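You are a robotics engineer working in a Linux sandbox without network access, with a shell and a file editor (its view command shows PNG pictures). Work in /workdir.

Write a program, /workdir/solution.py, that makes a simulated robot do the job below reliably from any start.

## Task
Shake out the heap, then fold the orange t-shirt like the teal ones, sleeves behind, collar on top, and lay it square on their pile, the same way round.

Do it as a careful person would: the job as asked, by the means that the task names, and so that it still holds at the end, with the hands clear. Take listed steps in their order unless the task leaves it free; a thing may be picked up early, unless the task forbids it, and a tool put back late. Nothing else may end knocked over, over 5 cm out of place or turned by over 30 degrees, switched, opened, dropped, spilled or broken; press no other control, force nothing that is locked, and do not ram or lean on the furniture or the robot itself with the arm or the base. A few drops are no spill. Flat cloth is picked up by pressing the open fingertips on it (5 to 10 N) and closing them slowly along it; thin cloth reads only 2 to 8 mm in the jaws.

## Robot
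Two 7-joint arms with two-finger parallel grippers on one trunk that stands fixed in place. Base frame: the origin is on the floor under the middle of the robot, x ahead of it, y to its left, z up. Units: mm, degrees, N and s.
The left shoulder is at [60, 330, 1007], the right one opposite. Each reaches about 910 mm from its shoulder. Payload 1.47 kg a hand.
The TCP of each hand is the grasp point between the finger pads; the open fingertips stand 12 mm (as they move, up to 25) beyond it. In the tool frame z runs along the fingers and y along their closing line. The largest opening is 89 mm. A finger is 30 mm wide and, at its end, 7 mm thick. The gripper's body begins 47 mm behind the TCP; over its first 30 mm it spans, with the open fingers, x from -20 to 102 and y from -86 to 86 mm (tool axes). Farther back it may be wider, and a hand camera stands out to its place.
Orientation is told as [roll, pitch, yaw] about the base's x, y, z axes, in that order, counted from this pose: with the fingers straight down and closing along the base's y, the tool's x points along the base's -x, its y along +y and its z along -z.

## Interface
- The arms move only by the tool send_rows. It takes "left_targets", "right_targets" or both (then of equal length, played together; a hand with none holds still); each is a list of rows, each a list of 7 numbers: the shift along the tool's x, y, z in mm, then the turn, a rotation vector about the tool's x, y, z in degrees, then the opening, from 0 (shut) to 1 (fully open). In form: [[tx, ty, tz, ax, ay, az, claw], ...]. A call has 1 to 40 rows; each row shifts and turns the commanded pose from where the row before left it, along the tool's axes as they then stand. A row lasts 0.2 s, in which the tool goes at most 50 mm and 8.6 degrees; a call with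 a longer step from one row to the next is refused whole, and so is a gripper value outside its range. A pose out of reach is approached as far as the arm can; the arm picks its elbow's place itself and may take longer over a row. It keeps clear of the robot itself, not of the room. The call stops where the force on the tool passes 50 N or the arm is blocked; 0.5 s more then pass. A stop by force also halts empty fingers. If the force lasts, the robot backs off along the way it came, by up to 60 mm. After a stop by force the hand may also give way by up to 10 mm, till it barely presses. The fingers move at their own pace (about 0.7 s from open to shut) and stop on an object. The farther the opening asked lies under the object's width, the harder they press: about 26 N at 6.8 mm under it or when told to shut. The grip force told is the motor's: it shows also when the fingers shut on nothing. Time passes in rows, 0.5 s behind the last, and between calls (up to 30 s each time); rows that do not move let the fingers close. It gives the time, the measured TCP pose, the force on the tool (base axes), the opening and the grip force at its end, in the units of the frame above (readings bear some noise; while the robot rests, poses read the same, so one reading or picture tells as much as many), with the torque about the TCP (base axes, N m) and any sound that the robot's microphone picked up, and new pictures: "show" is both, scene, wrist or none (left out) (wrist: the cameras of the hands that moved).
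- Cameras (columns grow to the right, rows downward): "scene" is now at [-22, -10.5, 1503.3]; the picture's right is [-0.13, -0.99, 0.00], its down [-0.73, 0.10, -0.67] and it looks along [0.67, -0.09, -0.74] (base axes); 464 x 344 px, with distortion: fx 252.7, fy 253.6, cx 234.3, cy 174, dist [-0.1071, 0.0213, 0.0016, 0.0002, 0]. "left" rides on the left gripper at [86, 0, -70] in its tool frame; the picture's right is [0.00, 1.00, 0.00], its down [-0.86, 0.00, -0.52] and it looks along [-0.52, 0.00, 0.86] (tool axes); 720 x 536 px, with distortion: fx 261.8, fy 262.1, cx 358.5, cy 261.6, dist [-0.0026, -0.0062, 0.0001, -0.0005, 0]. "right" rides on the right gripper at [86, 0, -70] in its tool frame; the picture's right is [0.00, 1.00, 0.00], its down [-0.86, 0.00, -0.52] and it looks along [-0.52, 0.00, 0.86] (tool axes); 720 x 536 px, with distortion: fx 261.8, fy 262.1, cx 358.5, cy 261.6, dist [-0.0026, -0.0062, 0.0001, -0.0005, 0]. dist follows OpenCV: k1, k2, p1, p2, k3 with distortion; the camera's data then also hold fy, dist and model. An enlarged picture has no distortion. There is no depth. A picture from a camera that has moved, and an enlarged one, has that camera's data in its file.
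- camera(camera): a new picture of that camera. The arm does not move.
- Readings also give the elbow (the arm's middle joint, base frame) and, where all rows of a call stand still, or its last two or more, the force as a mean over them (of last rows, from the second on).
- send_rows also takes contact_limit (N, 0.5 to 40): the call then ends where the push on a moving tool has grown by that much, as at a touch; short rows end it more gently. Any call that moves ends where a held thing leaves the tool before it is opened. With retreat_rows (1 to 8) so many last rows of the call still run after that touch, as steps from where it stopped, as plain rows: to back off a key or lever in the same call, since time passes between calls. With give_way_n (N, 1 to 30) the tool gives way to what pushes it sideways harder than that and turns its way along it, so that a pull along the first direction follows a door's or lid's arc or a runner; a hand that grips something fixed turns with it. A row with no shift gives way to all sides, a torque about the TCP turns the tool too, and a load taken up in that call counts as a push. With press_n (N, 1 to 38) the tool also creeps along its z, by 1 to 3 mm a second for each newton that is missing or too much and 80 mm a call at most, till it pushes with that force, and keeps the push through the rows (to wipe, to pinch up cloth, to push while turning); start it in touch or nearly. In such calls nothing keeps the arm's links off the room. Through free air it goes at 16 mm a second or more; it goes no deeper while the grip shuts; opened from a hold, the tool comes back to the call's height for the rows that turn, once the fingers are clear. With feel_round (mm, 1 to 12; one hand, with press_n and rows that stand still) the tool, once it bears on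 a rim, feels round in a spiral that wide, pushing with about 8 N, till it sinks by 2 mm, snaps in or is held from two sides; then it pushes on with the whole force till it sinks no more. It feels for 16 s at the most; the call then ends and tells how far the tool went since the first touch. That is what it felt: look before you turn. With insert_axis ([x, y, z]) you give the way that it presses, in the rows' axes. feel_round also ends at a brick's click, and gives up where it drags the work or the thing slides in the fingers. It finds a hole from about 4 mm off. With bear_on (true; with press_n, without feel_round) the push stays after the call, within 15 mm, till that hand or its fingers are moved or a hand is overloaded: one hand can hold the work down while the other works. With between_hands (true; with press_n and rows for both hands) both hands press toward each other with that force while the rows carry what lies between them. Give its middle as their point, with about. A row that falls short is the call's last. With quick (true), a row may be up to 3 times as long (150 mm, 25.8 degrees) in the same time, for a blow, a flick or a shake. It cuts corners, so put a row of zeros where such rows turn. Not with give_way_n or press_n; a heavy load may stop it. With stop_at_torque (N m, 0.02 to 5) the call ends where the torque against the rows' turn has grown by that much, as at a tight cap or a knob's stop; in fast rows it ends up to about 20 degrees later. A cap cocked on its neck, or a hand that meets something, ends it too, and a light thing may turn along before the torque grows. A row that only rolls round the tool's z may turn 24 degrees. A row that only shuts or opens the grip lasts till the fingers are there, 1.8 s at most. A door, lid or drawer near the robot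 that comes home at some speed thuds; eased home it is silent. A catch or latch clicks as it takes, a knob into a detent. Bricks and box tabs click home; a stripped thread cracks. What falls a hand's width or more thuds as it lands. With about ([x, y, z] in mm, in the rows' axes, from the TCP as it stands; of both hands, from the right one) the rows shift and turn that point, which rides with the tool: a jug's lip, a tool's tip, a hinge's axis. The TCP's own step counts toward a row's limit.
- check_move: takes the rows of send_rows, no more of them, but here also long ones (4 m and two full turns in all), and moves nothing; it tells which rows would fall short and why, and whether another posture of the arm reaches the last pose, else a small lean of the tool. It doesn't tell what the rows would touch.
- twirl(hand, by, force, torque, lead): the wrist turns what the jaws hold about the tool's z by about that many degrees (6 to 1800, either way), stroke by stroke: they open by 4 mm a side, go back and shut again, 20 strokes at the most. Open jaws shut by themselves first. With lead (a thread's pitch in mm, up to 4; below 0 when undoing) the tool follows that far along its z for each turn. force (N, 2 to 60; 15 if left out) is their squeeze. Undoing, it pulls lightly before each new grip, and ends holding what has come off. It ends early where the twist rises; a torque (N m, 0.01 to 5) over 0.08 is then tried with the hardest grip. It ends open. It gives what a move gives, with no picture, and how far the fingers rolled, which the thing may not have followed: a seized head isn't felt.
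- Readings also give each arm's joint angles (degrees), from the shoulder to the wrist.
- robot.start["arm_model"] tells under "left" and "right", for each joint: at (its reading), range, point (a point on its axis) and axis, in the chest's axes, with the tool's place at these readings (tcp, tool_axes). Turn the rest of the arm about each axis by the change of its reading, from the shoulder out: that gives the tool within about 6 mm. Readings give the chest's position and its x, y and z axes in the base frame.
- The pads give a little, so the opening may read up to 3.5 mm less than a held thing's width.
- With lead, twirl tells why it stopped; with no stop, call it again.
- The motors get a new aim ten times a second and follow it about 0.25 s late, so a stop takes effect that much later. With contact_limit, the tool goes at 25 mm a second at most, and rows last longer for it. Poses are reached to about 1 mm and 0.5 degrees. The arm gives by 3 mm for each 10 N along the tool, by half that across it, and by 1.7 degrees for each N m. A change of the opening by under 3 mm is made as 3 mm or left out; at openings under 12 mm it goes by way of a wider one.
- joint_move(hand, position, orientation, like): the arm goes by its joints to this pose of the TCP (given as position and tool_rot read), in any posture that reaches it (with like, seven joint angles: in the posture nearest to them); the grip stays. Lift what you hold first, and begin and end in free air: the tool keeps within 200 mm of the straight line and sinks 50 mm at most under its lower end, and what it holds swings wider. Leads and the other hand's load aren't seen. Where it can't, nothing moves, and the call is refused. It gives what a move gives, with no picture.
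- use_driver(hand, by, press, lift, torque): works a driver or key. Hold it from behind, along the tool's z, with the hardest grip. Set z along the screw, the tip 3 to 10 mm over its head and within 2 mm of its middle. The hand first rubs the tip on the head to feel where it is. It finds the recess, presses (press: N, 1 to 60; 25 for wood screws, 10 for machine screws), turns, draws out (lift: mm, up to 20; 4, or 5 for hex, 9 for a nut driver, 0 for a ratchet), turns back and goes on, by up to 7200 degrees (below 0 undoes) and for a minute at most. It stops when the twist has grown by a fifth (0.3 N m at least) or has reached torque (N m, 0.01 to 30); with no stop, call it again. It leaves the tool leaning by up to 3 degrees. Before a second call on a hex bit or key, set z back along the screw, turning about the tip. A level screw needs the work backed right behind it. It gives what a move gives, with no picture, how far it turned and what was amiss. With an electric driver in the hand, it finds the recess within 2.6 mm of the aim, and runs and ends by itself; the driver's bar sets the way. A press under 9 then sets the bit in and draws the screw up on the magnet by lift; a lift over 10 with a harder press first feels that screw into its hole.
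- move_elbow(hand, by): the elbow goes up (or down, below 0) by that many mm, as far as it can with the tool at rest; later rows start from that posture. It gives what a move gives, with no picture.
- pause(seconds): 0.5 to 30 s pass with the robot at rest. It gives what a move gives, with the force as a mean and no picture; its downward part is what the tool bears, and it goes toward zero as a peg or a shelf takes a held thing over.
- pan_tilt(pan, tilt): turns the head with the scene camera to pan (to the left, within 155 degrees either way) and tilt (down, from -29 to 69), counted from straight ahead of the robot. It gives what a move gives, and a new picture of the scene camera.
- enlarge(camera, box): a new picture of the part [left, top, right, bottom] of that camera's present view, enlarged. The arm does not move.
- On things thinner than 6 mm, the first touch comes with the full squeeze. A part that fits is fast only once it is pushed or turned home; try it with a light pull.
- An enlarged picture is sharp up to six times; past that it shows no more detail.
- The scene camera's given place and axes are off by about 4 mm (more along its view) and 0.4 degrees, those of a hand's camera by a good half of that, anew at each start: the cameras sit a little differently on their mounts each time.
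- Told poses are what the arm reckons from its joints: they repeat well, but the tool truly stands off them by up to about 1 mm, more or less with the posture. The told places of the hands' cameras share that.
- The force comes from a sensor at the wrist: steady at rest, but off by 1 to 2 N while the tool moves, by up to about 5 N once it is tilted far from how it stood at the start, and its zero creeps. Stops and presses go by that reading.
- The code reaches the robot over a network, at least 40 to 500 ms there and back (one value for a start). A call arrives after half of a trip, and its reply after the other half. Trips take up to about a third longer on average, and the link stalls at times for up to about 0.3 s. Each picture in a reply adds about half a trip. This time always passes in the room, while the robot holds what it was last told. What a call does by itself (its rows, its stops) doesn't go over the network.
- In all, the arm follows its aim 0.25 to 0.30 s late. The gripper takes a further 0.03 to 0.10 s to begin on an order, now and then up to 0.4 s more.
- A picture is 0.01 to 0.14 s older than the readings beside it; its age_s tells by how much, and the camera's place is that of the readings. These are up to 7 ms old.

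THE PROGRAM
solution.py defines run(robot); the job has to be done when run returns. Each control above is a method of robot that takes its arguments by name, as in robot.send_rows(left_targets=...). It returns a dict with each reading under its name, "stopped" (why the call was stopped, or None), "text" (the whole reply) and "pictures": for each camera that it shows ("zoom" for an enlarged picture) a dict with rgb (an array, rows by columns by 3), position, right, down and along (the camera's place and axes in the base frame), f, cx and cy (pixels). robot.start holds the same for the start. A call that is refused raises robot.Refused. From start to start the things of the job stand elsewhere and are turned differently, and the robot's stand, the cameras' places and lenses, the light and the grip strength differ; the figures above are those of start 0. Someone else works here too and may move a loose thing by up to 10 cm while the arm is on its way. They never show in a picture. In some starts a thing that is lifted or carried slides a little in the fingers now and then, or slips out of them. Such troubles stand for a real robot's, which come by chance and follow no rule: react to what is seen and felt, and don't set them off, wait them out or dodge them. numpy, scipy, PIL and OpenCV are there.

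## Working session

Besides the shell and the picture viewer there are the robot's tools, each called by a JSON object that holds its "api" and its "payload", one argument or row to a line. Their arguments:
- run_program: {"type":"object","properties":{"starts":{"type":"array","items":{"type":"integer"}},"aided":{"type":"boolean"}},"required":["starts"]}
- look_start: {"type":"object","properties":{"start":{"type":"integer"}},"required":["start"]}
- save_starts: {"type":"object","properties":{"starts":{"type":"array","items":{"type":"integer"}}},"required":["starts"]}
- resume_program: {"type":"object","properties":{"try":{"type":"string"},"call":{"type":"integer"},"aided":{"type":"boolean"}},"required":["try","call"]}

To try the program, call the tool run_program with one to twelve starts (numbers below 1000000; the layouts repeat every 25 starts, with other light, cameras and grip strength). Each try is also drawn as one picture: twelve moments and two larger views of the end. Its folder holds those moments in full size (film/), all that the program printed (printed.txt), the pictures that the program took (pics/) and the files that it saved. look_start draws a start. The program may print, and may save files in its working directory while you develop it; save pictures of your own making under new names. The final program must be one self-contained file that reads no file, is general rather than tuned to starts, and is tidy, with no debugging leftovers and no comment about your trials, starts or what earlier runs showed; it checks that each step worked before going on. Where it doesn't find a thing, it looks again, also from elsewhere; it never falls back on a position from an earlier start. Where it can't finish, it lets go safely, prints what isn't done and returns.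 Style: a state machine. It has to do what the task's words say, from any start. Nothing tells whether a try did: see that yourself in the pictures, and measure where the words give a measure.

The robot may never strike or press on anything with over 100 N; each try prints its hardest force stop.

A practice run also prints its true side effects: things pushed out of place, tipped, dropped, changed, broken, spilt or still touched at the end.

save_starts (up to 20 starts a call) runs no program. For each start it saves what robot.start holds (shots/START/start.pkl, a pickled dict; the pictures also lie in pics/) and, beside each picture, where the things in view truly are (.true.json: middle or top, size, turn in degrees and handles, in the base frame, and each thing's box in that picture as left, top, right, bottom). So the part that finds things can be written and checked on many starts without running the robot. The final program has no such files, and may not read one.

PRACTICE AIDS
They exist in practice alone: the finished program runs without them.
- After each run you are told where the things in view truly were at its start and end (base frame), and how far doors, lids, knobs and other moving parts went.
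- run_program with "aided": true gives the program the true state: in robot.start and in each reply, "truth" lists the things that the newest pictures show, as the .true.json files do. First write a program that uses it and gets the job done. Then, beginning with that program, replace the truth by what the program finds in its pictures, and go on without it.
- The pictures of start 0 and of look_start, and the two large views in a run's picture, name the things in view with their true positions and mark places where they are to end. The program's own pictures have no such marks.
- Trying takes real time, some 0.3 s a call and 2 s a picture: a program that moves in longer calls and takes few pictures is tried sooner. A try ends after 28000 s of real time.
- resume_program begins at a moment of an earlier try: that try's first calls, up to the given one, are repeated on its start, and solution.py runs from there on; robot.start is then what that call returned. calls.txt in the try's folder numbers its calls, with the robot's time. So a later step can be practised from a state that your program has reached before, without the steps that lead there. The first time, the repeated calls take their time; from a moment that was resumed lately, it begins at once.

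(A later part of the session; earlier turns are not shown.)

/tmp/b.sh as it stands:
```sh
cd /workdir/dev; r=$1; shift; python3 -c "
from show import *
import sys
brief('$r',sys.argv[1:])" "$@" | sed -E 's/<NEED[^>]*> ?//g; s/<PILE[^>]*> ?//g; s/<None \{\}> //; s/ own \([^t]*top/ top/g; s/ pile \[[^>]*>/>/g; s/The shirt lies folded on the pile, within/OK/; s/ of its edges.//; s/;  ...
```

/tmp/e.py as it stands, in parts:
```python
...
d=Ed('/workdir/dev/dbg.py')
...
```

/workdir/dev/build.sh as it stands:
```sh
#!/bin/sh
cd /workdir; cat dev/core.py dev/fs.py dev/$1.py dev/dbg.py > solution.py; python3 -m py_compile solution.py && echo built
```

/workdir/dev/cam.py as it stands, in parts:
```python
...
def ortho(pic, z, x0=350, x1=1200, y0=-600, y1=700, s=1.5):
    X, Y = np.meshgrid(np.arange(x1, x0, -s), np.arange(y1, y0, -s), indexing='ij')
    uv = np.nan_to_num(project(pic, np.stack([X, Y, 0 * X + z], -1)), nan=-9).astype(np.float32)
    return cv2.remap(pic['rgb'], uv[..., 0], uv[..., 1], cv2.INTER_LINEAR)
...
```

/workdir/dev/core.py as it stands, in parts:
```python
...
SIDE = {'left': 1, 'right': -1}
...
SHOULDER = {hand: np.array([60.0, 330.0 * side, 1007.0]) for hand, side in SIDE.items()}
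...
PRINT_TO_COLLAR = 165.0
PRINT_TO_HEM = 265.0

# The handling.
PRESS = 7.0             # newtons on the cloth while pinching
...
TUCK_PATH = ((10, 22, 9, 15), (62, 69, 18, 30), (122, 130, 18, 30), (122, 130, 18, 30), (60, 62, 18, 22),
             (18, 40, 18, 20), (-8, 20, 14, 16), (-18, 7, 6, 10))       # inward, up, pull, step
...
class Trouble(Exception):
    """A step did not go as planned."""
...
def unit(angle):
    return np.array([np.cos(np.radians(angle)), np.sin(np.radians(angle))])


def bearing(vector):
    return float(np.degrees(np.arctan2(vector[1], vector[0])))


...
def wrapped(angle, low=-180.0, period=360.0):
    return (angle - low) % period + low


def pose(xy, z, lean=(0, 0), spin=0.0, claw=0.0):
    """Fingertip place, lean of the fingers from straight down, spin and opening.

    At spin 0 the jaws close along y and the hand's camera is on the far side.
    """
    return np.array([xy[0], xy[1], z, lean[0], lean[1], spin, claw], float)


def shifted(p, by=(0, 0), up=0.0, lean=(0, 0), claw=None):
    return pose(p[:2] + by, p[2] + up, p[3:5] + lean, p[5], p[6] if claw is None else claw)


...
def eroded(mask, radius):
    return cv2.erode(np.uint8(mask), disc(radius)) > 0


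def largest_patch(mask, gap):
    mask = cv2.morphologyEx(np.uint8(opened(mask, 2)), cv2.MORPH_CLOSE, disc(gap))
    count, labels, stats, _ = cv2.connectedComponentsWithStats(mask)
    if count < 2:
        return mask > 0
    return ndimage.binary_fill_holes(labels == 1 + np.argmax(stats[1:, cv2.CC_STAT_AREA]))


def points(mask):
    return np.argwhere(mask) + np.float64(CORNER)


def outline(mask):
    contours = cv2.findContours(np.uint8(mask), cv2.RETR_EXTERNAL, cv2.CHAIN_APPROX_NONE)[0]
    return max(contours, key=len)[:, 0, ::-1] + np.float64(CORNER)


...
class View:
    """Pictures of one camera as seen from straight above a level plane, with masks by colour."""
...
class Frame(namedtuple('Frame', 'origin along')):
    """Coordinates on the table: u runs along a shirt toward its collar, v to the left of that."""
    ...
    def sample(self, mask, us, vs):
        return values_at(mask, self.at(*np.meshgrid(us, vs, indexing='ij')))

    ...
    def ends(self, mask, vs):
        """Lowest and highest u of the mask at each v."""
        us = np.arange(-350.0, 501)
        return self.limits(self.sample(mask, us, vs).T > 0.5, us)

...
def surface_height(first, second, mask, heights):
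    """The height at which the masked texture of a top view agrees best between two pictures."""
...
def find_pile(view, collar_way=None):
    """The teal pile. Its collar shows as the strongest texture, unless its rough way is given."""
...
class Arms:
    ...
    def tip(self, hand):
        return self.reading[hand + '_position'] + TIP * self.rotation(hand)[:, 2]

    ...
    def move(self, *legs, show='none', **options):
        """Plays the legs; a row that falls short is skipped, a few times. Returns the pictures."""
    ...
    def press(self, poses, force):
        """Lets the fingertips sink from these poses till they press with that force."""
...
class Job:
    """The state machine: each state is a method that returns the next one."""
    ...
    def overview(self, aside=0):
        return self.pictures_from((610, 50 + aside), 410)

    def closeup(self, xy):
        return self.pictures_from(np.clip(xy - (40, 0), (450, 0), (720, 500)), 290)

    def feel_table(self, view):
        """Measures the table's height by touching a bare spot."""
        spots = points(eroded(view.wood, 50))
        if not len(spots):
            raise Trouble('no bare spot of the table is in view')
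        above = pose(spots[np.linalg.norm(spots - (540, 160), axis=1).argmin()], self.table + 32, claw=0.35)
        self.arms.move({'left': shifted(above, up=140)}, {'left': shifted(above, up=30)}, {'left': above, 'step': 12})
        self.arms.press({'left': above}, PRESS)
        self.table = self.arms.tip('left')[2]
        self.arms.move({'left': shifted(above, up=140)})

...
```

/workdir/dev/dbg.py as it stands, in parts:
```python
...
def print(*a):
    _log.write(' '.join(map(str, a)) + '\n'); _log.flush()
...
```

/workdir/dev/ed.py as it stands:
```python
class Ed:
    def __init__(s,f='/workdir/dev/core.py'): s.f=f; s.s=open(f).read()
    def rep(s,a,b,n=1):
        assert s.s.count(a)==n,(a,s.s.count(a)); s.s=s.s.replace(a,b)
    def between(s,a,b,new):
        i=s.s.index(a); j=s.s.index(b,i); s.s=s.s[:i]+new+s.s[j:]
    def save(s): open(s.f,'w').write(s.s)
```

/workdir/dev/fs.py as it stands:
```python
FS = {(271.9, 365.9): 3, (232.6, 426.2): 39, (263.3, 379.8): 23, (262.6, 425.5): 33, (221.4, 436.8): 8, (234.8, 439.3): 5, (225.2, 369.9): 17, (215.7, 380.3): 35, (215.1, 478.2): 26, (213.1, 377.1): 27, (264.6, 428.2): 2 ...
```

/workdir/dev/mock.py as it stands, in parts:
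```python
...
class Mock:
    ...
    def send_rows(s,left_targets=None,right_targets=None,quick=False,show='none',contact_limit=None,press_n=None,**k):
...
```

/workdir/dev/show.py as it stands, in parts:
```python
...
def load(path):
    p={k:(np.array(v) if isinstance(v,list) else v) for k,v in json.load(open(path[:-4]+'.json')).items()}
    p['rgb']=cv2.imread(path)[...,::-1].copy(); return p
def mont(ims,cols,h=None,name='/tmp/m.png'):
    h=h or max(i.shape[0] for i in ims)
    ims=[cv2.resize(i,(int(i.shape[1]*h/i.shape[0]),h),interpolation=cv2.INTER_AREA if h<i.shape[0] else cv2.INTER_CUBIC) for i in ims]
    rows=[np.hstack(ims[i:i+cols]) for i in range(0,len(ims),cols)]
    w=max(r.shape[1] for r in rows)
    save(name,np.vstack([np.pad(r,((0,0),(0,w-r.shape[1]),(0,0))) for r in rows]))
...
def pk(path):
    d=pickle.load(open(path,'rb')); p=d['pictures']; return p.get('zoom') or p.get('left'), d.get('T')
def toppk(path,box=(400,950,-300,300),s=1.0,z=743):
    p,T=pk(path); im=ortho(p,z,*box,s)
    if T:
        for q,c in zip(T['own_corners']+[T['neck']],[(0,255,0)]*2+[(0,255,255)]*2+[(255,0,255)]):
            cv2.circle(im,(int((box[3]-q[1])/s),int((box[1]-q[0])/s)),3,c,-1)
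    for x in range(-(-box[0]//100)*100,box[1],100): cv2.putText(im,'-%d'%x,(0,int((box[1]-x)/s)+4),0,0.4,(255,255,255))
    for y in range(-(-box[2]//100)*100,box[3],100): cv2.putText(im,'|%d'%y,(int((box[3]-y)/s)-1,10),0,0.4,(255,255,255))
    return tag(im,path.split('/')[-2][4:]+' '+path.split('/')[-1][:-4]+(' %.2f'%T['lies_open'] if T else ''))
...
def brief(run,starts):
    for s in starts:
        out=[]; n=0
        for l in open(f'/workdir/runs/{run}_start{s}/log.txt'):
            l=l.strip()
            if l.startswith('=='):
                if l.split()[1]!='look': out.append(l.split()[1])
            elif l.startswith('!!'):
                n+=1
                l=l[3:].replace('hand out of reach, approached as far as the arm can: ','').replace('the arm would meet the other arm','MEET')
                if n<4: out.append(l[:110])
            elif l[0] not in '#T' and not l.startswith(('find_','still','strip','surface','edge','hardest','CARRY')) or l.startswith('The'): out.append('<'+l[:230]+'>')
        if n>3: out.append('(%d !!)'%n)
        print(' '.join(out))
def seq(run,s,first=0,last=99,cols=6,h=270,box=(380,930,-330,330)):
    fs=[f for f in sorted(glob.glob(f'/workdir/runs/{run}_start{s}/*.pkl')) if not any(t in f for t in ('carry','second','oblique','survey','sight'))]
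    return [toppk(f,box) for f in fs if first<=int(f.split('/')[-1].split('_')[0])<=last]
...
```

```bash
cd /workdir/dev; cp core.py core_021.py; cat > /tmp/e1.py <<'E'
import sys; sys.path.insert(0,'/workdir/dev')
from ed import Ed
e=Ed()
e.rep('''    """Colours of a grid of places; later pictures cover earlier ones, the unseen stays black."""''',
'''    """Colours of a grid of places, brightened if dim; later pictures cover earlier ones, the unseen stays black."""''')
e.rep('''        rgb[seen] = cv2.remap(np.ascontiguousarray(picture['rgb']), column, row, cv2.INTER_LINEAR)[seen]
''','''        gain = max(1, 130 / (np.percentile(picture['rgb'][::4, ::4].max(2), 85) + 1))
        rgb[seen] = cv2.remap(cv2.convertScaleAbs(picture['rgb'], alpha=gain), column, row, cv2.INTER_LINEAR)[seen]
''')
e.save()
E
python3 /tmp/e1.py; cat > /tmp/col.py <<'E'
import sys,glob,pickle,re; sys.path.insert(0,'/workdir/dev')
import numpy as np, cv2
from core import *
from multiprocessing import Pool
seen={}
for f in sorted(glob.glob('/workdir/runs/*/02_survey.pkl')):
    s=int(re.search(r'start(\d+)',f).group(1)); seen[s]=f
def one(a):
    s,f=a; d=pickle.load(open(f,'rb')); p=d['pictures']; P=d['P']
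    v=View([p['left'],p['zoom']],767); mask=largest_patch(v.teal,4)
    centre,size,angle=cv2.minAreaRect(np.float32(outline(mask))); true=unit(P['yaw']+90)
    ways=sorted((unit(angle+90*k) for k in range(4)),key=lambda w:wrapped(bearing(w)-bearing(true)+45,0))
    level=np.log(np.float32(v.rgb).sum(2)+12); band=abs(cv2.GaussianBlur(level,(0,0),1.8)-cv2.GaussianBlur(level,(0,0),5))
    inner=eroded(mask,12); out=[]
    for w in ways:
        fr=Frame(np.array(centre),w); e=fr.ends(mask,np.arange(-60.,61))[1]
        notch=(e[:35].max()+e[-35:].max())/2-np.median(e[45:76]); L=np.median(e)
        us=np.arange(L-65,L-14); vs=np.arange(-50.,51)
        out.append((L,notch,np.percentile(fr.sample(band,us,vs),85)*100))
    pile=find_pile(v,true)
    return s,v.wood_red,mask.sum(),np.array(out),pile,P
R=Pool(8).map(one,sorted(seen.items()))
A=np.array([r[3] for r in R]); np.set_printoptions(precision=2,suppress=True,linewidth=200)
print('min',A.min(0)); print('max',A.max(0))
for j,n in ((1,'notch'),(2,'tex')):
    m=A[:,0,j]-A[:,1:,j].max(1); print(n,[(R[i][0],round(m[i],2)) for i in np.argsort(m)[:6]])
print('wood',sorted((round(float(r[1]),2),r[0]) for r in R)[-4:], 'area',sorted((r[2],r[0]) for r in R)[:4])
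E=np.array([[*(r[4].frame.origin-r[5]['centre'][:2]),wrapped(bearing(r[4].frame.along)-r[5]['yaw']-90),r[4].length,r[4].width] for r in R])
print(E.mean(0),E.std(0),E.min(0),E.max(0)); print([(r[0],e) for r,e in zip(R,E) if r[0]==94])
E
python3 /tmp/col.py; nproc
```

```text
min [[102.    10.     2.38]
 [ 86.     0.     1.14]
 [108.    -1.5    1.18]
 [ 89.     0.     1.09]]
max [[107.    11.     4.03]
 [ 91.     2.     2.92]
 [112.     0.5    3.99]
 [ 92.     2.     3.06]]
notch [(38, np.float64(8.5)), (27, np.float64(8.5)), (61, np.float64(8.5)), (83, np.float64(8.5)), (94, np.float64(8.5)), (32, np.float64(9.0))]
tex [(94, np.float64(0.04)), (77, np.float64(0.48)), (80, np.float64(0.52)), (62, np.float64(0.55)), (35, np.float64(0.6)), (28, np.float64(0.65))]
wood [(0.3, 37), (0.31, 57), (0.31, 67), (0.47, 68)] area [(np.int64(36365), 80), (np.int64(36409), 1), (np.int64(36498), 35), (np.int64(36513), 75)]
[  0.33   0.66   0.02 221.26 182.59] [2.17 1.69 0.39 1.7  1.63] [ -3.73  -3.83  -0.89 218.   179.  ] [  6.54   3.92   0.83 225.   187.  ]
[(94, array([  2.75,   1.22,  -0.02, 222.  , 183.  ]))]
2
```

```bash
cd /workdir/dev; cat > /tmp/e2.py <<'E'
import sys; sys.path.insert(0,'/workdir/dev')
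from ed import Ed
e=Ed()
e.rep("(red > 0.05) & (red < 0.55)","(red > 0.05) & (red < 0.62)")
e.between('def find_pile(',"    us = np.arange(-80.0, 71, 5)",'''def find_pile(view):
    """The teal pile, whose collar end has the neckline's notch in its outline; else None."""
    mask = largest_patch(view.teal, 4)
    if mask.sum() < 15000:
        return None
    centre, _, angle = cv2.minAreaRect(np.float32(outline(mask)))

    def notch(way):
        right, middle, left = np.split(Frame(np.array(centre), way).ends(mask, np.arange(-60.0, 61))[1], (42, 79))
        return min(right.max(), left.max()) - np.median(middle)

    along = max((unit(angle + 90 * k) for k in range(4)), key=notch)
    if notch(along) < 4:
        return None
''')
e.rep('''        self.feel_table(View(overview, self.table))
        top = eroded(largest_patch(View(closeup, self.table + 40).teal, 4), 12)
        self.pile_top = surface_height(overview[0], closeup[0], top, self.table + np.arange(5, 150)) + 6
''','''        spots = points(eroded(View(overview, self.table).wood, 50))
        if not len(spots):
            raise Trouble('no bare spot of the table is in view')
        self.table = self.feel(spots[np.linalg.norm(spots - (540, 160), axis=1).argmin()], self.table, PRESS)
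        top = eroded(largest_patch(View(closeup, self.table + 40).teal, 4), 12)
        self.pile_top = surface_height(overview[0], closeup[0], top, self.table + np.arange(5, 150)) + 6
        self.feel(points(top).mean(0), self.pile_top - 10, 3)
''')
e.rep('''        self.pile = find_pile(View(closeup, self.pile_top - 15))
        if not self.pile:
            raise Trouble('the teal pile is not in view')
        return self.look
''','''        self.pile = self.pile_in(closeup)
        return self.look
''')
e.rep('''        pile = len(teal) and find_pile(View(self.closeup(teal.mean(0)), self.pile_top - 15), self.pile.frame.along)
        if not pile:
            raise Trouble('the teal pile is not in view')
        self.pile, self.bare = pile, eroded(self.view.wood, 6)
''','''        if not len(teal):
            raise Trouble('the teal pile is not in view')
        self.pile, self.bare = self.pile_in(self.closeup(teal.mean(0))), eroded(self.view.wood, 6)
''')
e.between('    def feel_table(','    def map_obstacles','''    def pile_in(self, closeup):
        pile = find_pile(View(closeup, self.pile_top - 15))
        if not pile:
            raise Trouble('the teal pile does not show its outline')
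        if abs(bearing(pile.frame.along)) > MOST_PILE_TURN:
            raise Trouble('the pile is turned too far for the hands to lay the shirt on it')
        return pile

    def feel(self, xy, z, force):
        """Measures by touch the height of a surface that was seen at about z."""
        above = pose(xy, z + 32, claw=0.35)
        self.arms.move({'left': shifted(above, up=140)}, {'left': shifted(above, up=30)}, {'left': above, 'step': 12})
        self.arms.press({'left': above}, force)
        felt = self.arms.tip('left')[2]
        self.arms.move({'left': shifted(above, up=140)})
        return felt

''')
e.rep("MOST_NUDGE = 45.0 ","MOST_PILE_TURN = 50.0\nMOST_NUDGE = 45.0 ")
# tuck reach
e.rep('''        self.arms.move(*({hand: shifted(p, front.along * pull * (0.15 if hand == far else -0.85) - out * inward, up)
                          for hand, p in held.items()} | {'step': step}
                         for inward, up, pull, step in TUCK_PATH))
''','''        legs = []
        for inward, up, pull, step in TUCK_PATH:
            leg = {hand: shifted(p, front.along * pull * (0.15 if hand == far else -0.85) - out * inward, up)
                   for hand, p in held.items()}
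            excess = max(0, np.linalg.norm(leg[far][:3] - SHOULDER[far]) - TUCK_REACH)
            legs.append({hand: shifted(p, -excess * front.along) for hand, p in leg.items()} | {'step': step})
        self.arms.move(*legs)
''')
e.rep("TUCK_SWEEP = 20.0\n","TUCK_SWEEP = 20.0\nTUCK_REACH = 897.0      # farther from the shoulder the wrist straightens and swings round\n")
# recover escalation
e.rep('''                state = self.recover if self.pile else self.survey
''','''                state = self.let_go if name == 'recover' else self.recover if self.pile else self.survey
''')
e.rep('''    def give_up(self):
''','''    def let_go(self):
        """Opens both hands where they are and eases them apart, when putting down has failed too."""
        self.arms.pinched, self.arms.holding = {}, set()
        self.smooth, self.fresh_side, self.hem_guess = False, None, None
        poses = self.arms.poses()
        self.arms.move(*({hand: shifted(p, (0, SIDE[hand] * aside), up, claw=0.4) for hand, p in poses.items()} | {'rows': 4}
                         for aside, up in ((0, 2), (80, 40))), contact_limit=15)
        return self.recover

    def give_up(self):
''')
e.rep("'inspect': 8, 'fetch': 12, 'recover': 24}","'inspect': 8, 'fetch': 12, 'recover': 24, 'let_go': 4}")
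e.save()
E
python3 /tmp/e2.py; sed -i "s/pile=find_pile(v,true)/pile=find_pile(v)/" /tmp/col.py; python3 /tmp/col.py | tail -3
cat >> dbg.py <<'E'
_feel = Job.feel
def _dfeel(s, xy, z, force):
    if not D.get('probe') or force > 5: r = _feel(s, xy, z, force); print('FELT %.1f seen %.1f' % (r, z)); return r
    above = pose(xy, z + 32, claw=0.35); a = s.arms
    a.move({'left': shifted(above, up=140)}, {'left': shifted(above, up=30)}, {'left': above, 'step': 12}); out = []
    for f in (3, 3, 3, 3, 3, 7, 7):
        a.reading = s.robot.send_rows(left_targets=[[0, 0, 0, 0, 0, 0, .35]] * 3, press_n=f); out.append('%.1f/%.1f' % (a.tip('left')[2], a.reading['left_ft_force'][2]))
    print('PROBE seen %.1f' % (z + 4), *out); a.move({'left': shifted(above, up=140)}); return z
Job.feel = _dfeel
E
cat > v22.py <<'E'
LIMIT = 25; TRUST = False
VARS = {'all': {'probe': True}}
E
./build.sh v22
```

```text
wood [(0.3, 37), (0.31, 57), (0.31, 67), (0.47, 68)] area [(np.int64(36365), 80), (np.int64(36409), 1), (np.int64(36498), 35), (np.int64(36514), 75)]
[  0.33   0.66   0.02 221.26 182.6 ] [2.17 1.69 0.39 1.7  1.63] [ -3.73  -3.83  -0.89 218.   179.  ] [  6.54   3.93   0.83 225.   187.  ]
[(94, array([  2.75,   1.22,  -0.02, 222.  , 183.  ]))]
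built
```

{"api": "run_program", "payload": {
  "starts": [80,75,59,94,68,77],
  "aided": true
}}

```text
start 80: the program ran to its end; ended at 36 s after 20 calls; force stops 0; side effects: none; picture: runs/026_start80/film.png
truly, at the start (base frame, mm): orange t-shirt middle [641.0, -41.0, 772.0], its own corners (two of the hem, then the upper outer ends) [[562.0, -45.0, 741.0], [634.0, -36.0, 741.0], [690.0, -139.0, 741.0], [586.0, 36.0, 741.0]], the middle of its top edge [725.0, -63.0, 745.0], 21% lying open; folded teal t-shirt middle [635.0, 356.0, 771.0], turned -88.0 degrees; folded teal t-shirt middle [646.0, 348.0, 750.0], turned -91.0 degrees
truly, at the end (base frame, mm): orange t-shirt middle [641.0, -41.0, 772.0], its own corners (two of the hem, then the upper outer ends) [[562.0, -45.0, 741.0], [634.0, -36.0, 741.0], [690.0, -139.0, 741.0], [586.0, 36.0, 741.0]], the middle of its top edge [725.0, -63.0, 745.0], 21% lying open; folded teal t-shirt middle [635.0, 356.0, 771.0], turned -88.0 degrees; folded teal t-shirt middle [646.0, 348.0, 750.0], turned -91.0 degrees; washing basket middle [850.0, -337.0, 780.0], turned -175.0 degrees

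start 75: the program ran to its end; ended at 41 s after 20 calls; force stops 0; side effects: none; picture: runs/026_start75/film.png
truly, at the start (base frame, mm): orange t-shirt middle [641.0, -41.0, 772.0], its own corners (two of the hem, then the upper outer ends) [[562.0, -45.0, 741.0], [634.0, -36.0, 741.0], [690.0, -139.0, 741.0], [586.0, 36.0, 741.0]], the middle of its top edge [725.0, -63.0, 745.0], 21% lying open
truly, at the end (base frame, mm): orange t-shirt middle [641.0, -41.0, 772.0], its own corners (two of the hem, then the upper outer ends) [[562.0, -45.0, 741.0], [634.0, -36.0, 741.0], [690.0, -139.0, 741.0], [586.0, 36.0, 741.0]], the middle of its top edge [725.0, -63.0, 745.0], 21% lying open; folded teal t-shirt middle [623.0, 356.0, 771.0], turned -92.0 degrees; folded teal t-shirt middle [633.0, 346.0, 750.0], turned -95.0 degrees; washing basket middle [828.0, -339.0, 780.0], turned -168.0 degrees

start 59: the program ran to its end; ended at 41 s after 23 calls; force stops 0; side effects: none; picture: runs/026_start59/film.png
truly, at the start (base frame, mm): orange t-shirt middle [635.0, -59.0, 772.0], its own corners (two of the hem, then the upper outer ends) [[714.0, -54.0, 741.0], [642.0, -63.0, 741.0], [586.0, 39.0, 741.0], [690.0, -136.0, 741.0]], the middle of its top edge [551.0, -37.0, 745.0], 20% lying open
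truly, at the end (base frame, mm): orange t-shirt middle [635.0, -59.0, 772.0], its own corners (two of the hem, then the upper outer ends) [[714.0, -54.0, 741.0], [642.0, -63.0, 741.0], [586.0, 39.0, 741.0], [690.0, -136.0, 741.0]], the middle of its top edge [551.0, -37.0, 745.0], 20% lying open; folded teal t-shirt middle [633.0, 357.0, 771.0], turned -92.0 degrees; folded teal t-shirt middle [644.0, 347.0, 750.0], turned -94.0 degrees; washing basket middle [866.0, -357.0, 780.0], turned 178.0 degrees

start 94: the program ran to its end; ended at 36 s after 20 calls; force stops 0; side effects: none; picture: runs/026_start94/film.png
truly, at the start (base frame, mm): orange t-shirt middle [635.0, -109.0, 772.0], its own corners (two of the hem, then the upper outer ends) [[714.0, -105.0, 741.0], [642.0, -114.0, 741.0], [586.0, -11.0, 741.0], [690.0, -186.0, 741.0]], the middle of its top edge [551.0, -87.0, 745.0], 20% lying open
truly, at the end (base frame, mm): orange t-shirt middle [635.0, -109.0, 772.0], its own corners (two of the hem, then the upper outer ends) [[714.0, -105.0, 741.0], [642.0, -114.0, 741.0], [586.0, -11.0, 741.0], [690.0, -186.0, 741.0]], the middle of its top edge [551.0, -87.0, 745.0], 20% lying open; folded teal t-shirt middle [634.0, 303.0, 771.0], turned -86.0 degrees; folded teal t-shirt middle [648.0, 298.0, 750.0], turned -89.0 degrees; washing basket middle [882.0, -393.0, 780.0], turned -179.0 degrees

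start 68: the program ran to its end; ended at 40 s after 22 calls; force stops 0; side effects: none; picture: runs/026_start68/film.png
truly, at the start (base frame, mm): orange t-shirt middle [635.0, -59.0, 772.0], its own corners (two of the hem, then the upper outer ends) [[714.0, -54.0, 741.0], [642.0, -63.0, 741.0], [586.0, 39.0, 741.0], [690.0, -136.0, 741.0]], the middle of its top edge [551.0, -37.0, 745.0], 20% lying open; folded teal t-shirt middle [642.0, 356.0, 771.0], turned -87.0 degrees; folded teal t-shirt middle [653.0, 349.0, 750.0], turned -90.0 degrees
truly, at the end (base frame, mm): orange t-shirt middle [635.0, -59.0, 772.0], its own corners (two of the hem, then the upper outer ends) [[714.0, -54.0, 741.0], [642.0, -63.0, 741.0], [586.0, 39.0, 741.0], [690.0, -136.0, 741.0]], the middle of its top edge [551.0, -37.0, 745.0], 20% lying open; folded teal t-shirt middle [642.0, 356.0, 771.0], turned -87.0 degrees; folded teal t-shirt middle [653.0, 349.0, 750.0], turned -90.0 degrees; washing basket middle [888.0, -316.0, 780.0], turned 174.0 degrees

start 77: the program ran to its end; ended at 38 s after 21 calls; force stops 0; side effects: none; picture: runs/026_start77/film.png
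truly, at the start (base frame, mm): orange t-shirt middle [635.0, -59.0, 772.0], its own corners (two of the hem, then the upper outer ends) [[714.0, -55.0, 741.0], [642.0, -64.0, 741.0], [586.0, 39.0, 741.0], [690.0, -136.0, 741.0]], the middle of its top edge [551.0, -37.0, 745.0], 20% lying open
truly, at the end (base frame, mm): orange t-shirt middle [635.0, -59.0, 772.0], its own corners (two of the hem, then the upper outer ends) [[714.0, -55.0, 741.0], [642.0, -64.0, 741.0], [586.0, 39.0, 741.0], [690.0, -136.0, 741.0]], the middle of its top edge [551.0, -37.0, 745.0], 20% lying open; folded teal t-shirt middle [643.0, 349.0, 771.0], turned -69.0 degrees; folded teal t-shirt middle [656.0, 347.0, 750.0], turned -72.0 degrees; washing basket middle [893.0, -334.0, 780.0], turned -171.0 degrees
```

```bash
cd /workdir; grep -h -E "PROBE|FELT|find_pile" runs/026_start*/log.txt | cut -c1-150; cat /tmp/drag.py; python3 /tmp/drag.py 020 021
```

```text
FELT 740.5 seen 759.7
PROBE seen 782.5 806.7/0.0 802.9/0.0 798.7/-0.2 794.8/0.0 791.0/-0.1 781.7/1.0 778.3/3.2
   find_pile Pile(frame=Frame(origin=array([637.51, 355.59]), along=array([ 1.  , -0.03])), length=221.0, width=184.0)
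FELT 739.6 seen 743.5
PROBE seen 778.6 802.3/0.2 797.7/-0.2 793.6/0.2 789.6/-0.2 785.8/0.2 778.1/2.8 776.7/5.0
   find_pile Pile(frame=Frame(origin=array([644.25, 358.5 ]), along=array([1.  , 0.05])), length=223.0, width=184.0)
FELT 740.1 seen 731.5
PROBE seen 766.1 789.4/-0.1 784.9/-0.2 781.3/0.1 779.6/1.3 778.6/2.3 777.1/4.6 776.2/6.7
   find_pile Pile(frame=Frame(origin=array([622.02, 355.62]), along=array([ 1.  , -0.04])), length=223.0, width=185.0)
FELT 739.7 seen 738.7
PROBE seen 775.7 799.5/0.0 795.3/0.0 791.5/0.1 787.1/0.0 783.8/-0.2 777.6/2.9 776.7/5.3
   find_pile Pile(frame=Frame(origin=array([643.32, 349.85]), along=array([0.93, 0.36])), length=220.0, width=183.0)
FELT 740.0 seen 731.9
PROBE seen 770.0 793.9/0.1 789.6/0.1 785.7/0.2 781.3/0.6 779.8/1.4 777.4/3.8 776.4/6.4
   find_pile Pile(frame=Frame(origin=array([632.  , 358.61]), along=array([1.  , 0.03])), length=222.0, width=182.0)
FELT 739.3 seen 729.7
PROBE seen 775.3 800.8/-0.1 796.3/0.2 792.3/0.2 788.9/0.1 784.0/0.3 777.5/2.6 776.0/5.7
   find_pile Pile(frame=Frame(origin=array([637.55, 304.35]), along=array([1.  , 0.07])), length=223.0, width=184.0)
import re,glob,sys,numpy as np,json
def tips(l): return np.array(re.findall(r'[lr] \[(-?\d+), (-?\d+), (-?\d+)\]',l),float)
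R=[]
for run in sys.argv[1:]:
  for d in sorted(glob.glob(f'/workdir/runs/{run}_start*')):
    L=open(d+'/log.txt').read().split('\n')
    for i,l in enumerate(L):
        if l.startswith('#') and 'release<lay_on' in l and L[i+1].startswith('     T') and L[i-1].startswith('     T'):
            nk=lambda m: np.array(json.loads(re.findall(r'\]\] (\[[^]]*\])',m)[0]))
            t=tips(L[i-2]); F=np.array([json.loads(x) for x in re.findall(r'F(\[[^]]*\])',L[i-2])])
            dn=nk(L[i+1])-nk(L[i-1]); R.append((t[:,2].mean(),d[-11:],F[:,2],dn[:2],t[0,0],re.findall(r'op([\d.]+)',L[i-2])))
for r in sorted(R,key=lambda r:r[0]): print(*r)
792.5 021_start80 [4.5 1.1] [-17.  10.] 543.0 ['6.5', '5.9']
793.5 020_start66 [2.7 1.2] [-4.  1.] 552.0 ['6.8', '6.8']
793.5 021_start75 [1.8 2.1] [ 2. -1.] 536.0 ['7.1', '7.1']
793.5 021_start80 [5.5 1.6] [13.  8.] 542.0 ['7.2', '4.0']
794.5 020_start71 [2.5 1.4] [-3. -1.] 550.0 ['7.2', '7.6']
795.0 021_start78 [1.1 2.6] [0. 0.] 530.0 ['7.6', '7.9']
796.0 020_start64 [2.1 3.1] [-18.  -6.] 574.0 ['7.6', '7.6']
796.5 020_start70 [3.5 0.2] [-6.  3.] 552.0 ['7.1', '5.5']
796.5 020_start72 [1.3 0.4] [-18. -22.] 571.0 ['5.9', '6.9']
796.5 021_start79 [2.6 1.5] [-4.  8.] 548.0 ['6.5', '7.5']
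797.0 020_start65 [1. 2.] [0. 0.] 549.0 ['8.2', '7.4']
797.5 021_start74 [1.5 0. ] [1. 3.] 547.0 ['7.4', '6.2']
797.5 021_start83 [3.2 0.7] [-2.  8.] 530.0 ['6.0', '6.0']
798.0 021_start84 [ 1.  -0.7] [-2.  6.] 544.0 ['6.4', '7.7']
799.0 020_start62 [1.1 1.2] [-3.  3.] 550.0 ['6.4', '7.1']
800.0 021_start76 [0.3 0.3] [0. 0.] 521.0 ['6.6', '5.9']
800.5 020_start63 [0.7 0.2] [-1.  0.] 566.0 ['6.8', '5.7']
800.5 021_start82 [1.6 0.1] [0. 0.] 543.0 ['7.8', '5.9']
801.0 020_start73 [ 0.8 -0.2] [-2.  5.] 562.0 ['6.4', '6.4']
802.0 020_start69 [0.5 0. ] [0. 0.] 540.0 ['6.9', '7.1']
804.0 020_start68 [0.  0.5] [-2. -2.] 554.0 ['7.2', '6.7']
```

```bash
cd /workdir/dev; cat > /tmp/e3.py <<'E'
import sys; sys.path.insert(0,'/workdir/dev')
from ed import Ed
e=Ed()
e.rep(".argmin()], self.table, PRESS)",".argmin()], self.table)")
e.rep('''        self.pile_top = surface_height(overview[0], closeup[0], top, self.table + np.arange(5, 150)) + 6
        self.feel(points(top).mean(0), self.pile_top - 10, 3)
''','''        seen = surface_height(overview[0], closeup[0], top, self.table + np.arange(5, 150))
        self.pile_top = self.feel(points(top).mean(0), seen) + PILE_GIVE
''')
e.rep("def feel(self, xy, z, force):","def feel(self, xy, z):")
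e.rep("self.arms.press({'left': above}, force)","self.arms.press({'left': above}, PRESS)")
e.rep("PRINT_TO_HEM = 265.0\n","PRINT_TO_HEM = 265.0\nPILE_GIVE = 5.0         # a pile of them yields this much to the fingers\n")
e.save()
s=open('/workdir/dev/dbg.py').read(); s=s[:s.index('_feel = Job.feel')]+'''_feel = Job.feel
def _dfeel(s, xy, z): r = _feel(s, xy, z); print('   felt %.1f seen %.1f' % (r, z)); return r
Job.feel = _dfeel
'''; open('/workdir/dev/dbg.py','w').write(s)
E
python3 /tmp/e3.py; sed -i "s/'find_','still'/'find_','felt','still'/" show.py; cat > v23.py <<'E'
LIMIT = 560; TRUST = False
VARS = {'all': {}}
E
./build.sh v23; cp core.py core_027.py
```

```text
built
```

{"api": "run_program", "payload": {
  "starts": [94,77,80,81,168,128,169,146,113,154,171,119],
  "aided": true
}}

```text
start 94: the program ran to its end; ended at 583 s after 252 calls; force stops 0; side effects: none; picture: runs/027_start94/film.png
truly, at the start (base frame, mm): orange t-shirt middle [635.0, -109.0, 772.0], its own corners (two of the hem, then the upper outer ends) [[714.0, -105.0, 741.0], [642.0, -114.0, 741.0], [586.0, -11.0, 741.0], [690.0, -186.0, 741.0]], the middle of its top edge [551.0, -87.0, 745.0], 20% lying open
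truly, at the end (base frame, mm): orange t-shirt middle [594.0, -1.0, 745.0], its own corners (two of the hem, then the upper outer ends) [[738.0, 189.0, 742.0], [812.0, -104.0, 752.0], [500.0, -252.0, 760.0], [536.0, 211.0, 747.0]], the middle of its top edge [623.0, -34.0, 746.0], 68% lying open; folded teal t-shirt middle [638.0, 311.0, 771.0], turned -91.0 degrees; folded teal t-shirt middle [646.0, 300.0, 750.0], turned -91.0 degrees; washing basket middle [882.0, -393.0, 780.0], turned -179.0 degrees

start 77: the program ran to its end; ended at 580 s after 232 calls; force stops 0; side effects: none; picture: runs/027_start77/film.png
truly, at the start (base frame, mm): orange t-shirt middle [635.0, -59.0, 772.0], its own corners (two of the hem, then the upper outer ends) [[714.0, -55.0, 741.0], [642.0, -64.0, 741.0], [586.0, 39.0, 741.0], [690.0, -136.0, 741.0]], the middle of its top edge [551.0, -37.0, 745.0], 20% lying open
truly, at the end (base frame, mm): orange t-shirt middle [670.0, 23.0, 748.0], its own corners (two of the hem, then the upper outer ends) [[444.0, 91.0, 749.0], [448.0, -16.0, 741.0], [778.0, 43.0, 741.0], [770.0, 33.0, 747.0]], the middle of its top edge [870.0, 27.0, 742.0], 50% lying open; folded teal t-shirt middle [643.0, 349.0, 771.0], turned -69.0 degrees; folded teal t-shirt middle [656.0, 347.0, 750.0], turned -72.0 degrees

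start 80: the program ran to its end; ended at 454 s after 190 calls; force stops 0; side effects: none; picture: runs/027_start80/film.png
truly, at the start (base frame, mm): orange t-shirt middle [641.0, -41.0, 772.0], its own corners (two of the hem, then the upper outer ends) [[562.0, -45.0, 741.0], [634.0, -36.0, 741.0], [690.0, -139.0, 741.0], [586.0, 36.0, 741.0]], the middle of its top edge [725.0, -63.0, 745.0], 21% lying open; folded teal t-shirt middle [635.0, 356.0, 771.0], turned -88.0 degrees; folded teal t-shirt middle [646.0, 348.0, 750.0], turned -91.0 degrees
truly, at the end (base frame, mm): orange t-shirt middle [623.0, 358.0, 803.0], its own corners (two of the hem, then the upper outer ends) [[685.0, 393.0, 790.0], [680.0, 348.0, 786.0], [652.0, 381.0, 783.0], [657.0, 368.0, 806.0]], the middle of its top edge [746.0, 347.0, 783.0], 26% lying open; folded teal t-shirt middle [635.0, 356.0, 771.0], turned -88.0 degrees; folded teal t-shirt middle [646.0, 348.0, 750.0], turned -91.0 degrees; washing basket middle [850.0, -337.0, 780.0], turned -175.0 degrees

start 81: the program ran to its end; ended at 269 s after 110 calls; force stops 0; side effects: none; picture: runs/027_start81/film.png
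truly, at the start (base frame, mm): orange t-shirt middle [635.0, -59.0, 772.0], its own corners (two of the hem, then the upper outer ends) [[714.0, -54.0, 741.0], [642.0, -63.0, 741.0], [586.0, 39.0, 741.0], [690.0, -136.0, 741.0]], the middle of its top edge [551.0, -37.0, 745.0], 20% lying open; folded teal t-shirt middle [639.0, 356.0, 771.0], turned -92.0 degrees; folded teal t-shirt middle [649.0, 345.0, 750.0], turned -95.0 degrees
truly, at the end (base frame, mm): orange t-shirt middle [626.0, 357.0, 800.0], its own corners (two of the hem, then the upper outer ends) [[695.0, 382.0, 784.0], [655.0, 353.0, 784.0], [663.0, 345.0, 801.0], [651.0, 362.0, 787.0]], the middle of its top edge [745.0, 353.0, 783.0], 29% lying open; folded teal t-shirt middle [639.0, 356.0, 771.0], turned -92.0 degrees; folded teal t-shirt middle [649.0, 345.0, 750.0], turned -95.0 degrees; washing basket middle [878.0, -361.0, 780.0], turned -176.0 degrees

start 168: the program ran to its end; ended at 616 s after 252 calls; force stops 0; side effects: none; picture: runs/027_start168/film.png
truly, at the start (base frame, mm): orange t-shirt middle [635.0, -59.0, 772.0], its own corners (two of the hem, then the upper outer ends) [[714.0, -54.0, 741.0], [642.0, -63.0, 741.0], [586.0, 39.0, 741.0], [690.0, -136.0, 741.0]], the middle of its top edge [551.0, -37.0, 745.0], 20% lying open
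truly, at the end (base frame, mm): orange t-shirt middle [624.0, 345.0, 800.0], its own corners (two of the hem, then the upper outer ends) [[691.0, 401.0, 790.0], [660.0, 329.0, 785.0], [655.0, 319.0, 811.0], [653.0, 357.0, 788.0]], the middle of its top edge [748.0, 335.0, 783.0], 27% lying open; folded teal t-shirt middle [637.0, 343.0, 771.0], turned -93.0 degrees; folded teal t-shirt middle [650.0, 340.0, 750.0], turned -93.0 degrees; washing basket middle [888.0, -316.0, 780.0], turned 174.0 degrees

start 128: the program ran to its end; ended at 585 s after 267 calls; force stops 0; side effects: none; picture: runs/027_start128/film.png
truly, at the start (base frame, mm): orange t-shirt middle [635.0, -59.0, 772.0], its own corners (two of the hem, then the upper outer ends) [[714.0, -55.0, 741.0], [642.0, -64.0, 741.0], [586.0, 39.0, 741.0], [690.0, -136.0, 741.0]], the middle of its top edge [551.0, -37.0, 745.0], 20% lying open; folded teal t-shirt middle [619.0, 355.0, 771.0], turned -89.0 degrees; folded teal t-shirt middle [630.0, 347.0, 750.0], turned -92.0 degrees
truly, at the end (base frame, mm): orange t-shirt middle [580.0, 25.0, 747.0], its own corners (two of the hem, then the upper outer ends) [[724.0, -24.0, 745.0], [515.0, -209.0, 745.0], [763.0, -46.0, 746.0], [520.0, 254.0, 741.0]], the middle of its top edge [624.0, 175.0, 742.0], 55% lying open; folded teal t-shirt middle [619.0, 355.0, 771.0], turned -89.0 degrees; folded teal t-shirt middle [630.0, 347.0, 750.0], turned -92.0 degrees; washing basket middle [828.0, -339.0, 780.0], turned 179.0 degrees

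start 169: the program ran to its end; ended at 253 s after 109 calls; force stops 0; side effects: none; picture: runs/027_start169/film.png
truly, at the start (base frame, mm): orange t-shirt middle [635.0, -109.0, 772.0], its own corners (two of the hem, then the upper outer ends) [[714.0, -104.0, 741.0], [642.0, -113.0, 741.0], [586.0, -11.0, 741.0], [690.0, -186.0, 741.0]], the middle of its top edge [551.0, -87.0, 745.0], 20% lying open; folded teal t-shirt middle [634.0, 303.0, 771.0], turned -86.0 degrees
truly, at the end (base frame, mm): orange t-shirt middle [631.0, 303.0, 800.0], its own corners (two of the hem, then the upper outer ends) [[702.0, 339.0, 793.0], [680.0, 283.0, 790.0], [674.0, 293.0, 787.0], [662.0, 329.0, 799.0]], the middle of its top edge [743.0, 313.0, 783.0], 26% lying open; folded teal t-shirt middle [634.0, 303.0, 771.0], turned -86.0 degrees; folded teal t-shirt middle [648.0, 298.0, 750.0], turned -89.0 degrees; washing basket middle [882.0, -393.0, 780.0], turned -179.0 degrees

start 146: the program ran to its end; ended at 283 s after 119 calls; force stops 0; side effects: none; picture: runs/027_start146/film.png
truly, at the start (base frame, mm): orange t-shirt middle [635.0, -59.0, 772.0], its own corners (two of the hem, then the upper outer ends) [[714.0, -54.0, 741.0], [642.0, -63.0, 741.0], [586.0, 39.0, 741.0], [690.0, -136.0, 741.0]], the middle of its top edge [551.0, -37.0, 745.0], 20% lying open; folded teal t-shirt middle [642.0, 356.0, 771.0], turned -87.0 degrees; folded teal t-shirt middle [653.0, 349.0, 750.0], turned -90.0 degrees
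truly, at the end (base frame, mm): orange t-shirt middle [632.0, 346.0, 799.0], its own corners (two of the hem, then the upper outer ends) [[702.0, 371.0, 791.0], [698.0, 331.0, 785.0], [667.0, 363.0, 796.0], [668.0, 331.0, 817.0]], the middle of its top edge [747.0, 336.0, 783.0], 28% lying open; folded teal t-shirt middle [639.0, 345.0, 771.0], turned -93.0 degrees; washing basket middle [819.0, -356.0, 780.0], turned 178.0 degrees; folded teal t-shirt middle [651.0, 341.0, 750.0], turned -92.0 degrees

start 113: the program ran to its end; ended at 326 s after 123 calls; force stops 0; side effects: none; picture: runs/027_start113/film.png
truly, at the start (base frame, mm): orange t-shirt middle [635.0, -59.0, 772.0], its own corners (two of the hem, then the upper outer ends) [[714.0, -54.0, 741.0], [642.0, -63.0, 741.0], [586.0, 39.0, 741.0], [690.0, -136.0, 741.0]], the middle of its top edge [551.0, -37.0, 745.0], 20% lying open
truly, at the end (base frame, mm): orange t-shirt middle [642.0, 337.0, 801.0], its own corners (two of the hem, then the upper outer ends) [[729.0, 382.0, 785.0], [688.0, 296.0, 785.0], [682.0, 306.0, 798.0], [675.0, 331.0, 789.0]], the middle of its top edge [761.0, 329.0, 783.0], 29% lying open; folded teal t-shirt middle [650.0, 334.0, 771.0], turned -94.0 degrees; folded teal t-shirt middle [662.0, 329.0, 750.0], turned -93.0 degrees; washing basket middle [878.0, -358.0, 780.0], turned 176.0 degrees

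start 154: the program ran to its end; ended at 381 s after 164 calls; force stops 0; side effects: none; picture: runs/027_start154/film.png
truly, at the start (base frame, mm): orange t-shirt middle [635.0, -59.0, 772.0], its own corners (two of the hem, then the upper outer ends) [[714.0, -54.0, 741.0], [642.0, -63.0, 741.0], [586.0, 39.0, 741.0], [690.0, -136.0, 741.0]], the middle of its top edge [551.0, -37.0, 745.0], 20% lying open; folded teal t-shirt middle [642.0, 356.0, 771.0], turned -87.0 degrees; folded teal t-shirt middle [653.0, 349.0, 750.0], turned -90.0 degrees
truly, at the end (base frame, mm): orange t-shirt middle [630.0, 346.0, 798.0], its own corners (two of the hem, then the upper outer ends) [[706.0, 397.0, 799.0], [685.0, 320.0, 787.0], [667.0, 315.0, 801.0], [657.0, 339.0, 793.0]], the middle of its top edge [748.0, 338.0, 783.0], 28% lying open; folded teal t-shirt middle [637.0, 342.0, 771.0], turned -93.0 degrees; folded teal t-shirt middle [650.0, 338.0, 750.0], turned -93.0 degrees; washing basket middle [834.0, -362.0, 780.0], turned -177.0 degrees

start 171: the program ran to its end; ended at 580 s after 221 calls; force stops 0; side effects: tee is still touched; picture: runs/027_start171/film.png
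truly, at the start (base frame, mm): orange t-shirt middle [635.0, -59.0, 772.0], its own corners (two of the hem, then the upper outer ends) [[714.0, -54.0, 741.0], [642.0, -63.0, 741.0], [586.0, 39.0, 741.0], [690.0, -136.0, 741.0]], the middle of its top edge [551.0, -37.0, 745.0], 20% lying open; folded teal t-shirt middle [642.0, 356.0, 771.0], turned -87.0 degrees; folded teal t-shirt middle [653.0, 349.0, 750.0], turned -90.0 degrees
truly, at the end (base frame, mm): orange t-shirt middle [665.0, 354.0, 866.0], its own corners (two of the hem, then the upper outer ends) [[725.0, 430.0, 785.0], [688.0, 305.0, 783.0], [689.0, 296.0, 809.0], [719.0, 395.0, 848.0]], the middle of its top edge [750.0, 367.0, 997.0], 18% lying open; folded teal t-shirt middle [639.0, 343.0, 771.0], turned -93.0 degrees; folded teal t-shirt middle [651.0, 339.0, 750.0], turned -93.0 degrees; washing basket middle [819.0, -356.0, 780.0], turned 178.0 degrees

start 119: the program ran to its end; ended at 588 s after 257 calls; force stops 0; side effects: none; picture: runs/027_start119/film.png
truly, at the start (base frame, mm): orange t-shirt middle [635.0, -109.0, 772.0], its own corners (two of the hem, then the upper outer ends) [[714.0, -105.0, 741.0], [642.0, -114.0, 741.0], [586.0, -11.0, 741.0], [690.0, -186.0, 741.0]], the middle of its top edge [551.0, -87.0, 745.0], 20% lying open; folded teal t-shirt middle [634.0, 303.0, 771.0], turned -86.0 degrees; folded teal t-shirt middle [648.0, 298.0, 750.0], turned -89.0 degrees
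truly, at the end (base frame, mm): orange t-shirt middle [564.0, -71.0, 748.0], its own corners (two of the hem, then the upper outer ends) [[498.0, 175.0, 754.0], [716.0, 40.0, 743.0], [619.0, -281.0, 749.0], [699.0, -51.0, 750.0]], the middle of its top edge [528.0, -234.0, 746.0], 53% lying open; folded teal t-shirt middle [636.0, 307.0, 771.0], turned -88.0 degrees; folded teal t-shirt middle [648.0, 299.0, 750.0], turned -90.0 degrees; washing basket middle [882.0, -393.0, 780.0], turned -179.0 degrees
```

```bash
W=1700 /tmp/b.sh 027 94 77 80 81 168 128 169 146 113 154 171 119
```

```text
survey sh spread spread <OFF 12> tuck tuck tuck stack inspect <FINAL (-98, -86) (-95, 86) (112, -84) (105, 84) w 172 168 neck (108, -8) top 825.0> <inspect: a part of the shirt sticks out> fetch recover sh sh sh spread <OFF -5> tuck sh sh <sh: no cloth in the left hand> recover sh <dev time limit>
survey sh spread spread spread <spread: the shirt does not hang from both hem corners> sh sh sh sh spread sh sh spread spread <OFF 6> tuck tuck <dev time limit>
survey sh spread <OFF 3> tuck sh sh sh sh spread spread <OFF 5> tuck tuck stack inspect <FINAL (-101, -77) (-105, 74) (108, -80) (104, 85) w 151 165 neck (110, -12) top 832.0> <OK 12 mm>
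survey sh spread spread <OFF 8> tuck tuck stack inspect <FINAL (-108, -87) (-113, 81) (89, -105) (96, 88) w 168 193 neck (106, 0) top 827.0> <OK 12 mm>
survey sh spread spread <OFF 8> tuck tuck nudge sight_pile sh ['left row 20 (row 20: MEET; short by 10.0 mm and 0.0 degrees)', 'right row 20 (row 20: MEET; short by 17.0 mm ['left row 1 (row 1: MEET; short by 10.0 mm and 0.0 degrees)', 'right row 1 (row 1: MEET; short by 21.0 mm and <sh: stopped in row 1 (left hand): the arm was blocked (hand on the other arm)> recover sh sh <sh: the shirt has been moved> recover sh sh spread spread <OFF 2> tuck tuck stack inspect <FINAL (-101, -85) (-105, 80) (108, -85) (100, 86) w 165 171 neck (111, -2) top 825.0> <OK 9 mm>
survey sh spread spread sh sh sh sh sh sh sh sh sh sh sh <sh: the shirt has been moved> recover fetch recover sh <dev time limit>
survey sh spread spread <OFF 3> tuck tuck stack inspect <FINAL (-100, -77) (-94, 78) (104, -95) (101, 94) w 155 189 neck (109, 2) top 824.0> <OK 10 mm>
survey sh spread spread <OFF 6> tuck tuck nudge sight_pile stack inspect <FINAL (-97, -89) (-107, 77) (107, -80) (93, 99) w 166 179 neck (108, -3) top 825.0> <OK 10 mm>
survey sh spread spread <OFF 6> tuck tuck nudge sight_pile stack inspect <FINAL (-102, -84) (-104, 82) (103, -88) (104, 87) w 166 175 neck (111, 2) top 830.0> <OK 10 mm>
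survey sh spread sh sh spread spread <OFF 1> tuck tuck nudge sight_pile stack inspect <FINAL (-103, -77) (-105, 77) (110, -86) (99, 97) w 154 183 neck (111, 1) top 825.0> <OK 10 mm>
survey sh spread sh sh spread <spread: no cloth in the right hand> recover sh sh spread spread <OFF 5> tuck tuck nudge sight_pile stack inspect <FINAL (-96, -90) (-107, 76) (104, -85) (100, 83) w 166 168 neck (98, -13) top 828.0> <inspect: the shirt is not square on the pile (22 mm off)> fetch recover <dev time limit>
survey sh spread spread <OFF 16> tuck tuck stack inspect <FINAL (-99, -88) (-98, 89) (97, -101) (100, 106) w 177 207 neck (120, 0) top 818.0> <inspect: the shirt is not square on the pile (19 mm off)> fetch recover sh sh <sh: the shirt has been moved> recover sh sh sh sh spread <OFF -8> tuck sh <dev time limit>
```

```bash
cd /workdir/dev; python3 - <<'E'
import re
s=open('show.py').read()
if 'gain' not in s:
    s=s.replace("    p,T=pk(path); im=ortho(p,z,*box,s)\n","    p,T=pk(path); im=ortho(p,z,*box,s); gain=max(1,150/np.percentile(im.max(2),80)); im=cv2.convertScaleAbs(im,alpha=gain)\n")
    open('show.py','w').write(s)
E
python3 -c "
from show import *
mont(seq('027',128,4,9)+seq('027',77,4,9)+seq('027',154,4,9)+seq('027',171,4,9),6,270)
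"; grep -h -E "find_hem|find_hanging|^==" ../runs/027_start128/log.txt | grep -v look | cut -c1-150 | head -24
```

```text
== survey table 768.0999999999999
== shake_out table 739.8001903854911
   find_hanging Hanging(depth=250.0, middle=-22.752697095435686, print_seen=False)
   find_hem Hem(corners=[array([ 799.16, -134.72]), array([774.34, 143.72])], inward=array([-1.  , -0.09]))
== spread table 739.8001903854911
   find_hanging Hanging(depth=424.0, middle=11.395511811023622, print_seen=True)
   find_hem Hem(corners=[array([511.49, -48.83]), array([791.79, -58.9 ])], inward=array([0.02, 1.  ]))
== spread table 739.8001903854911
   find_hanging Hanging(depth=420.0, middle=8.483010844142036, print_seen=False)
   find_hem None
== shake_out table 739.8001903854911
   find_hanging Hanging(depth=282.0, middle=3.5814371796024824, print_seen=False)
   find_hem Hem(corners=[array([720.19,  96.08]), array([492.54, 230.59])], inward=array([-0.52, -0.86]))
== shake_out table 739.8001903854911
   find_hanging Hanging(depth=316.0, middle=4.580526186378166, print_seen=False)
== shake_out table 739.8001903854911
   find_hanging Hanging(depth=406.0, middle=2.6843075459356602, print_seen=True)
== shake_out table 739.8001903854911
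   find_hanging Hanging(depth=332.0, middle=-4.893062306672559, print_seen=False)
   find_hem None
== shake_out table 739.8001903854911
   find_hanging Hanging(depth=272.0, middle=12.202962496060511, print_seen=False)
   find_hem Hem(corners=[array([ 502.59, -211.52]), array([ 732.3 , -149.02])], inward=array([-0.26,  0.96]))
== shake_out table 739.8001903854911
```

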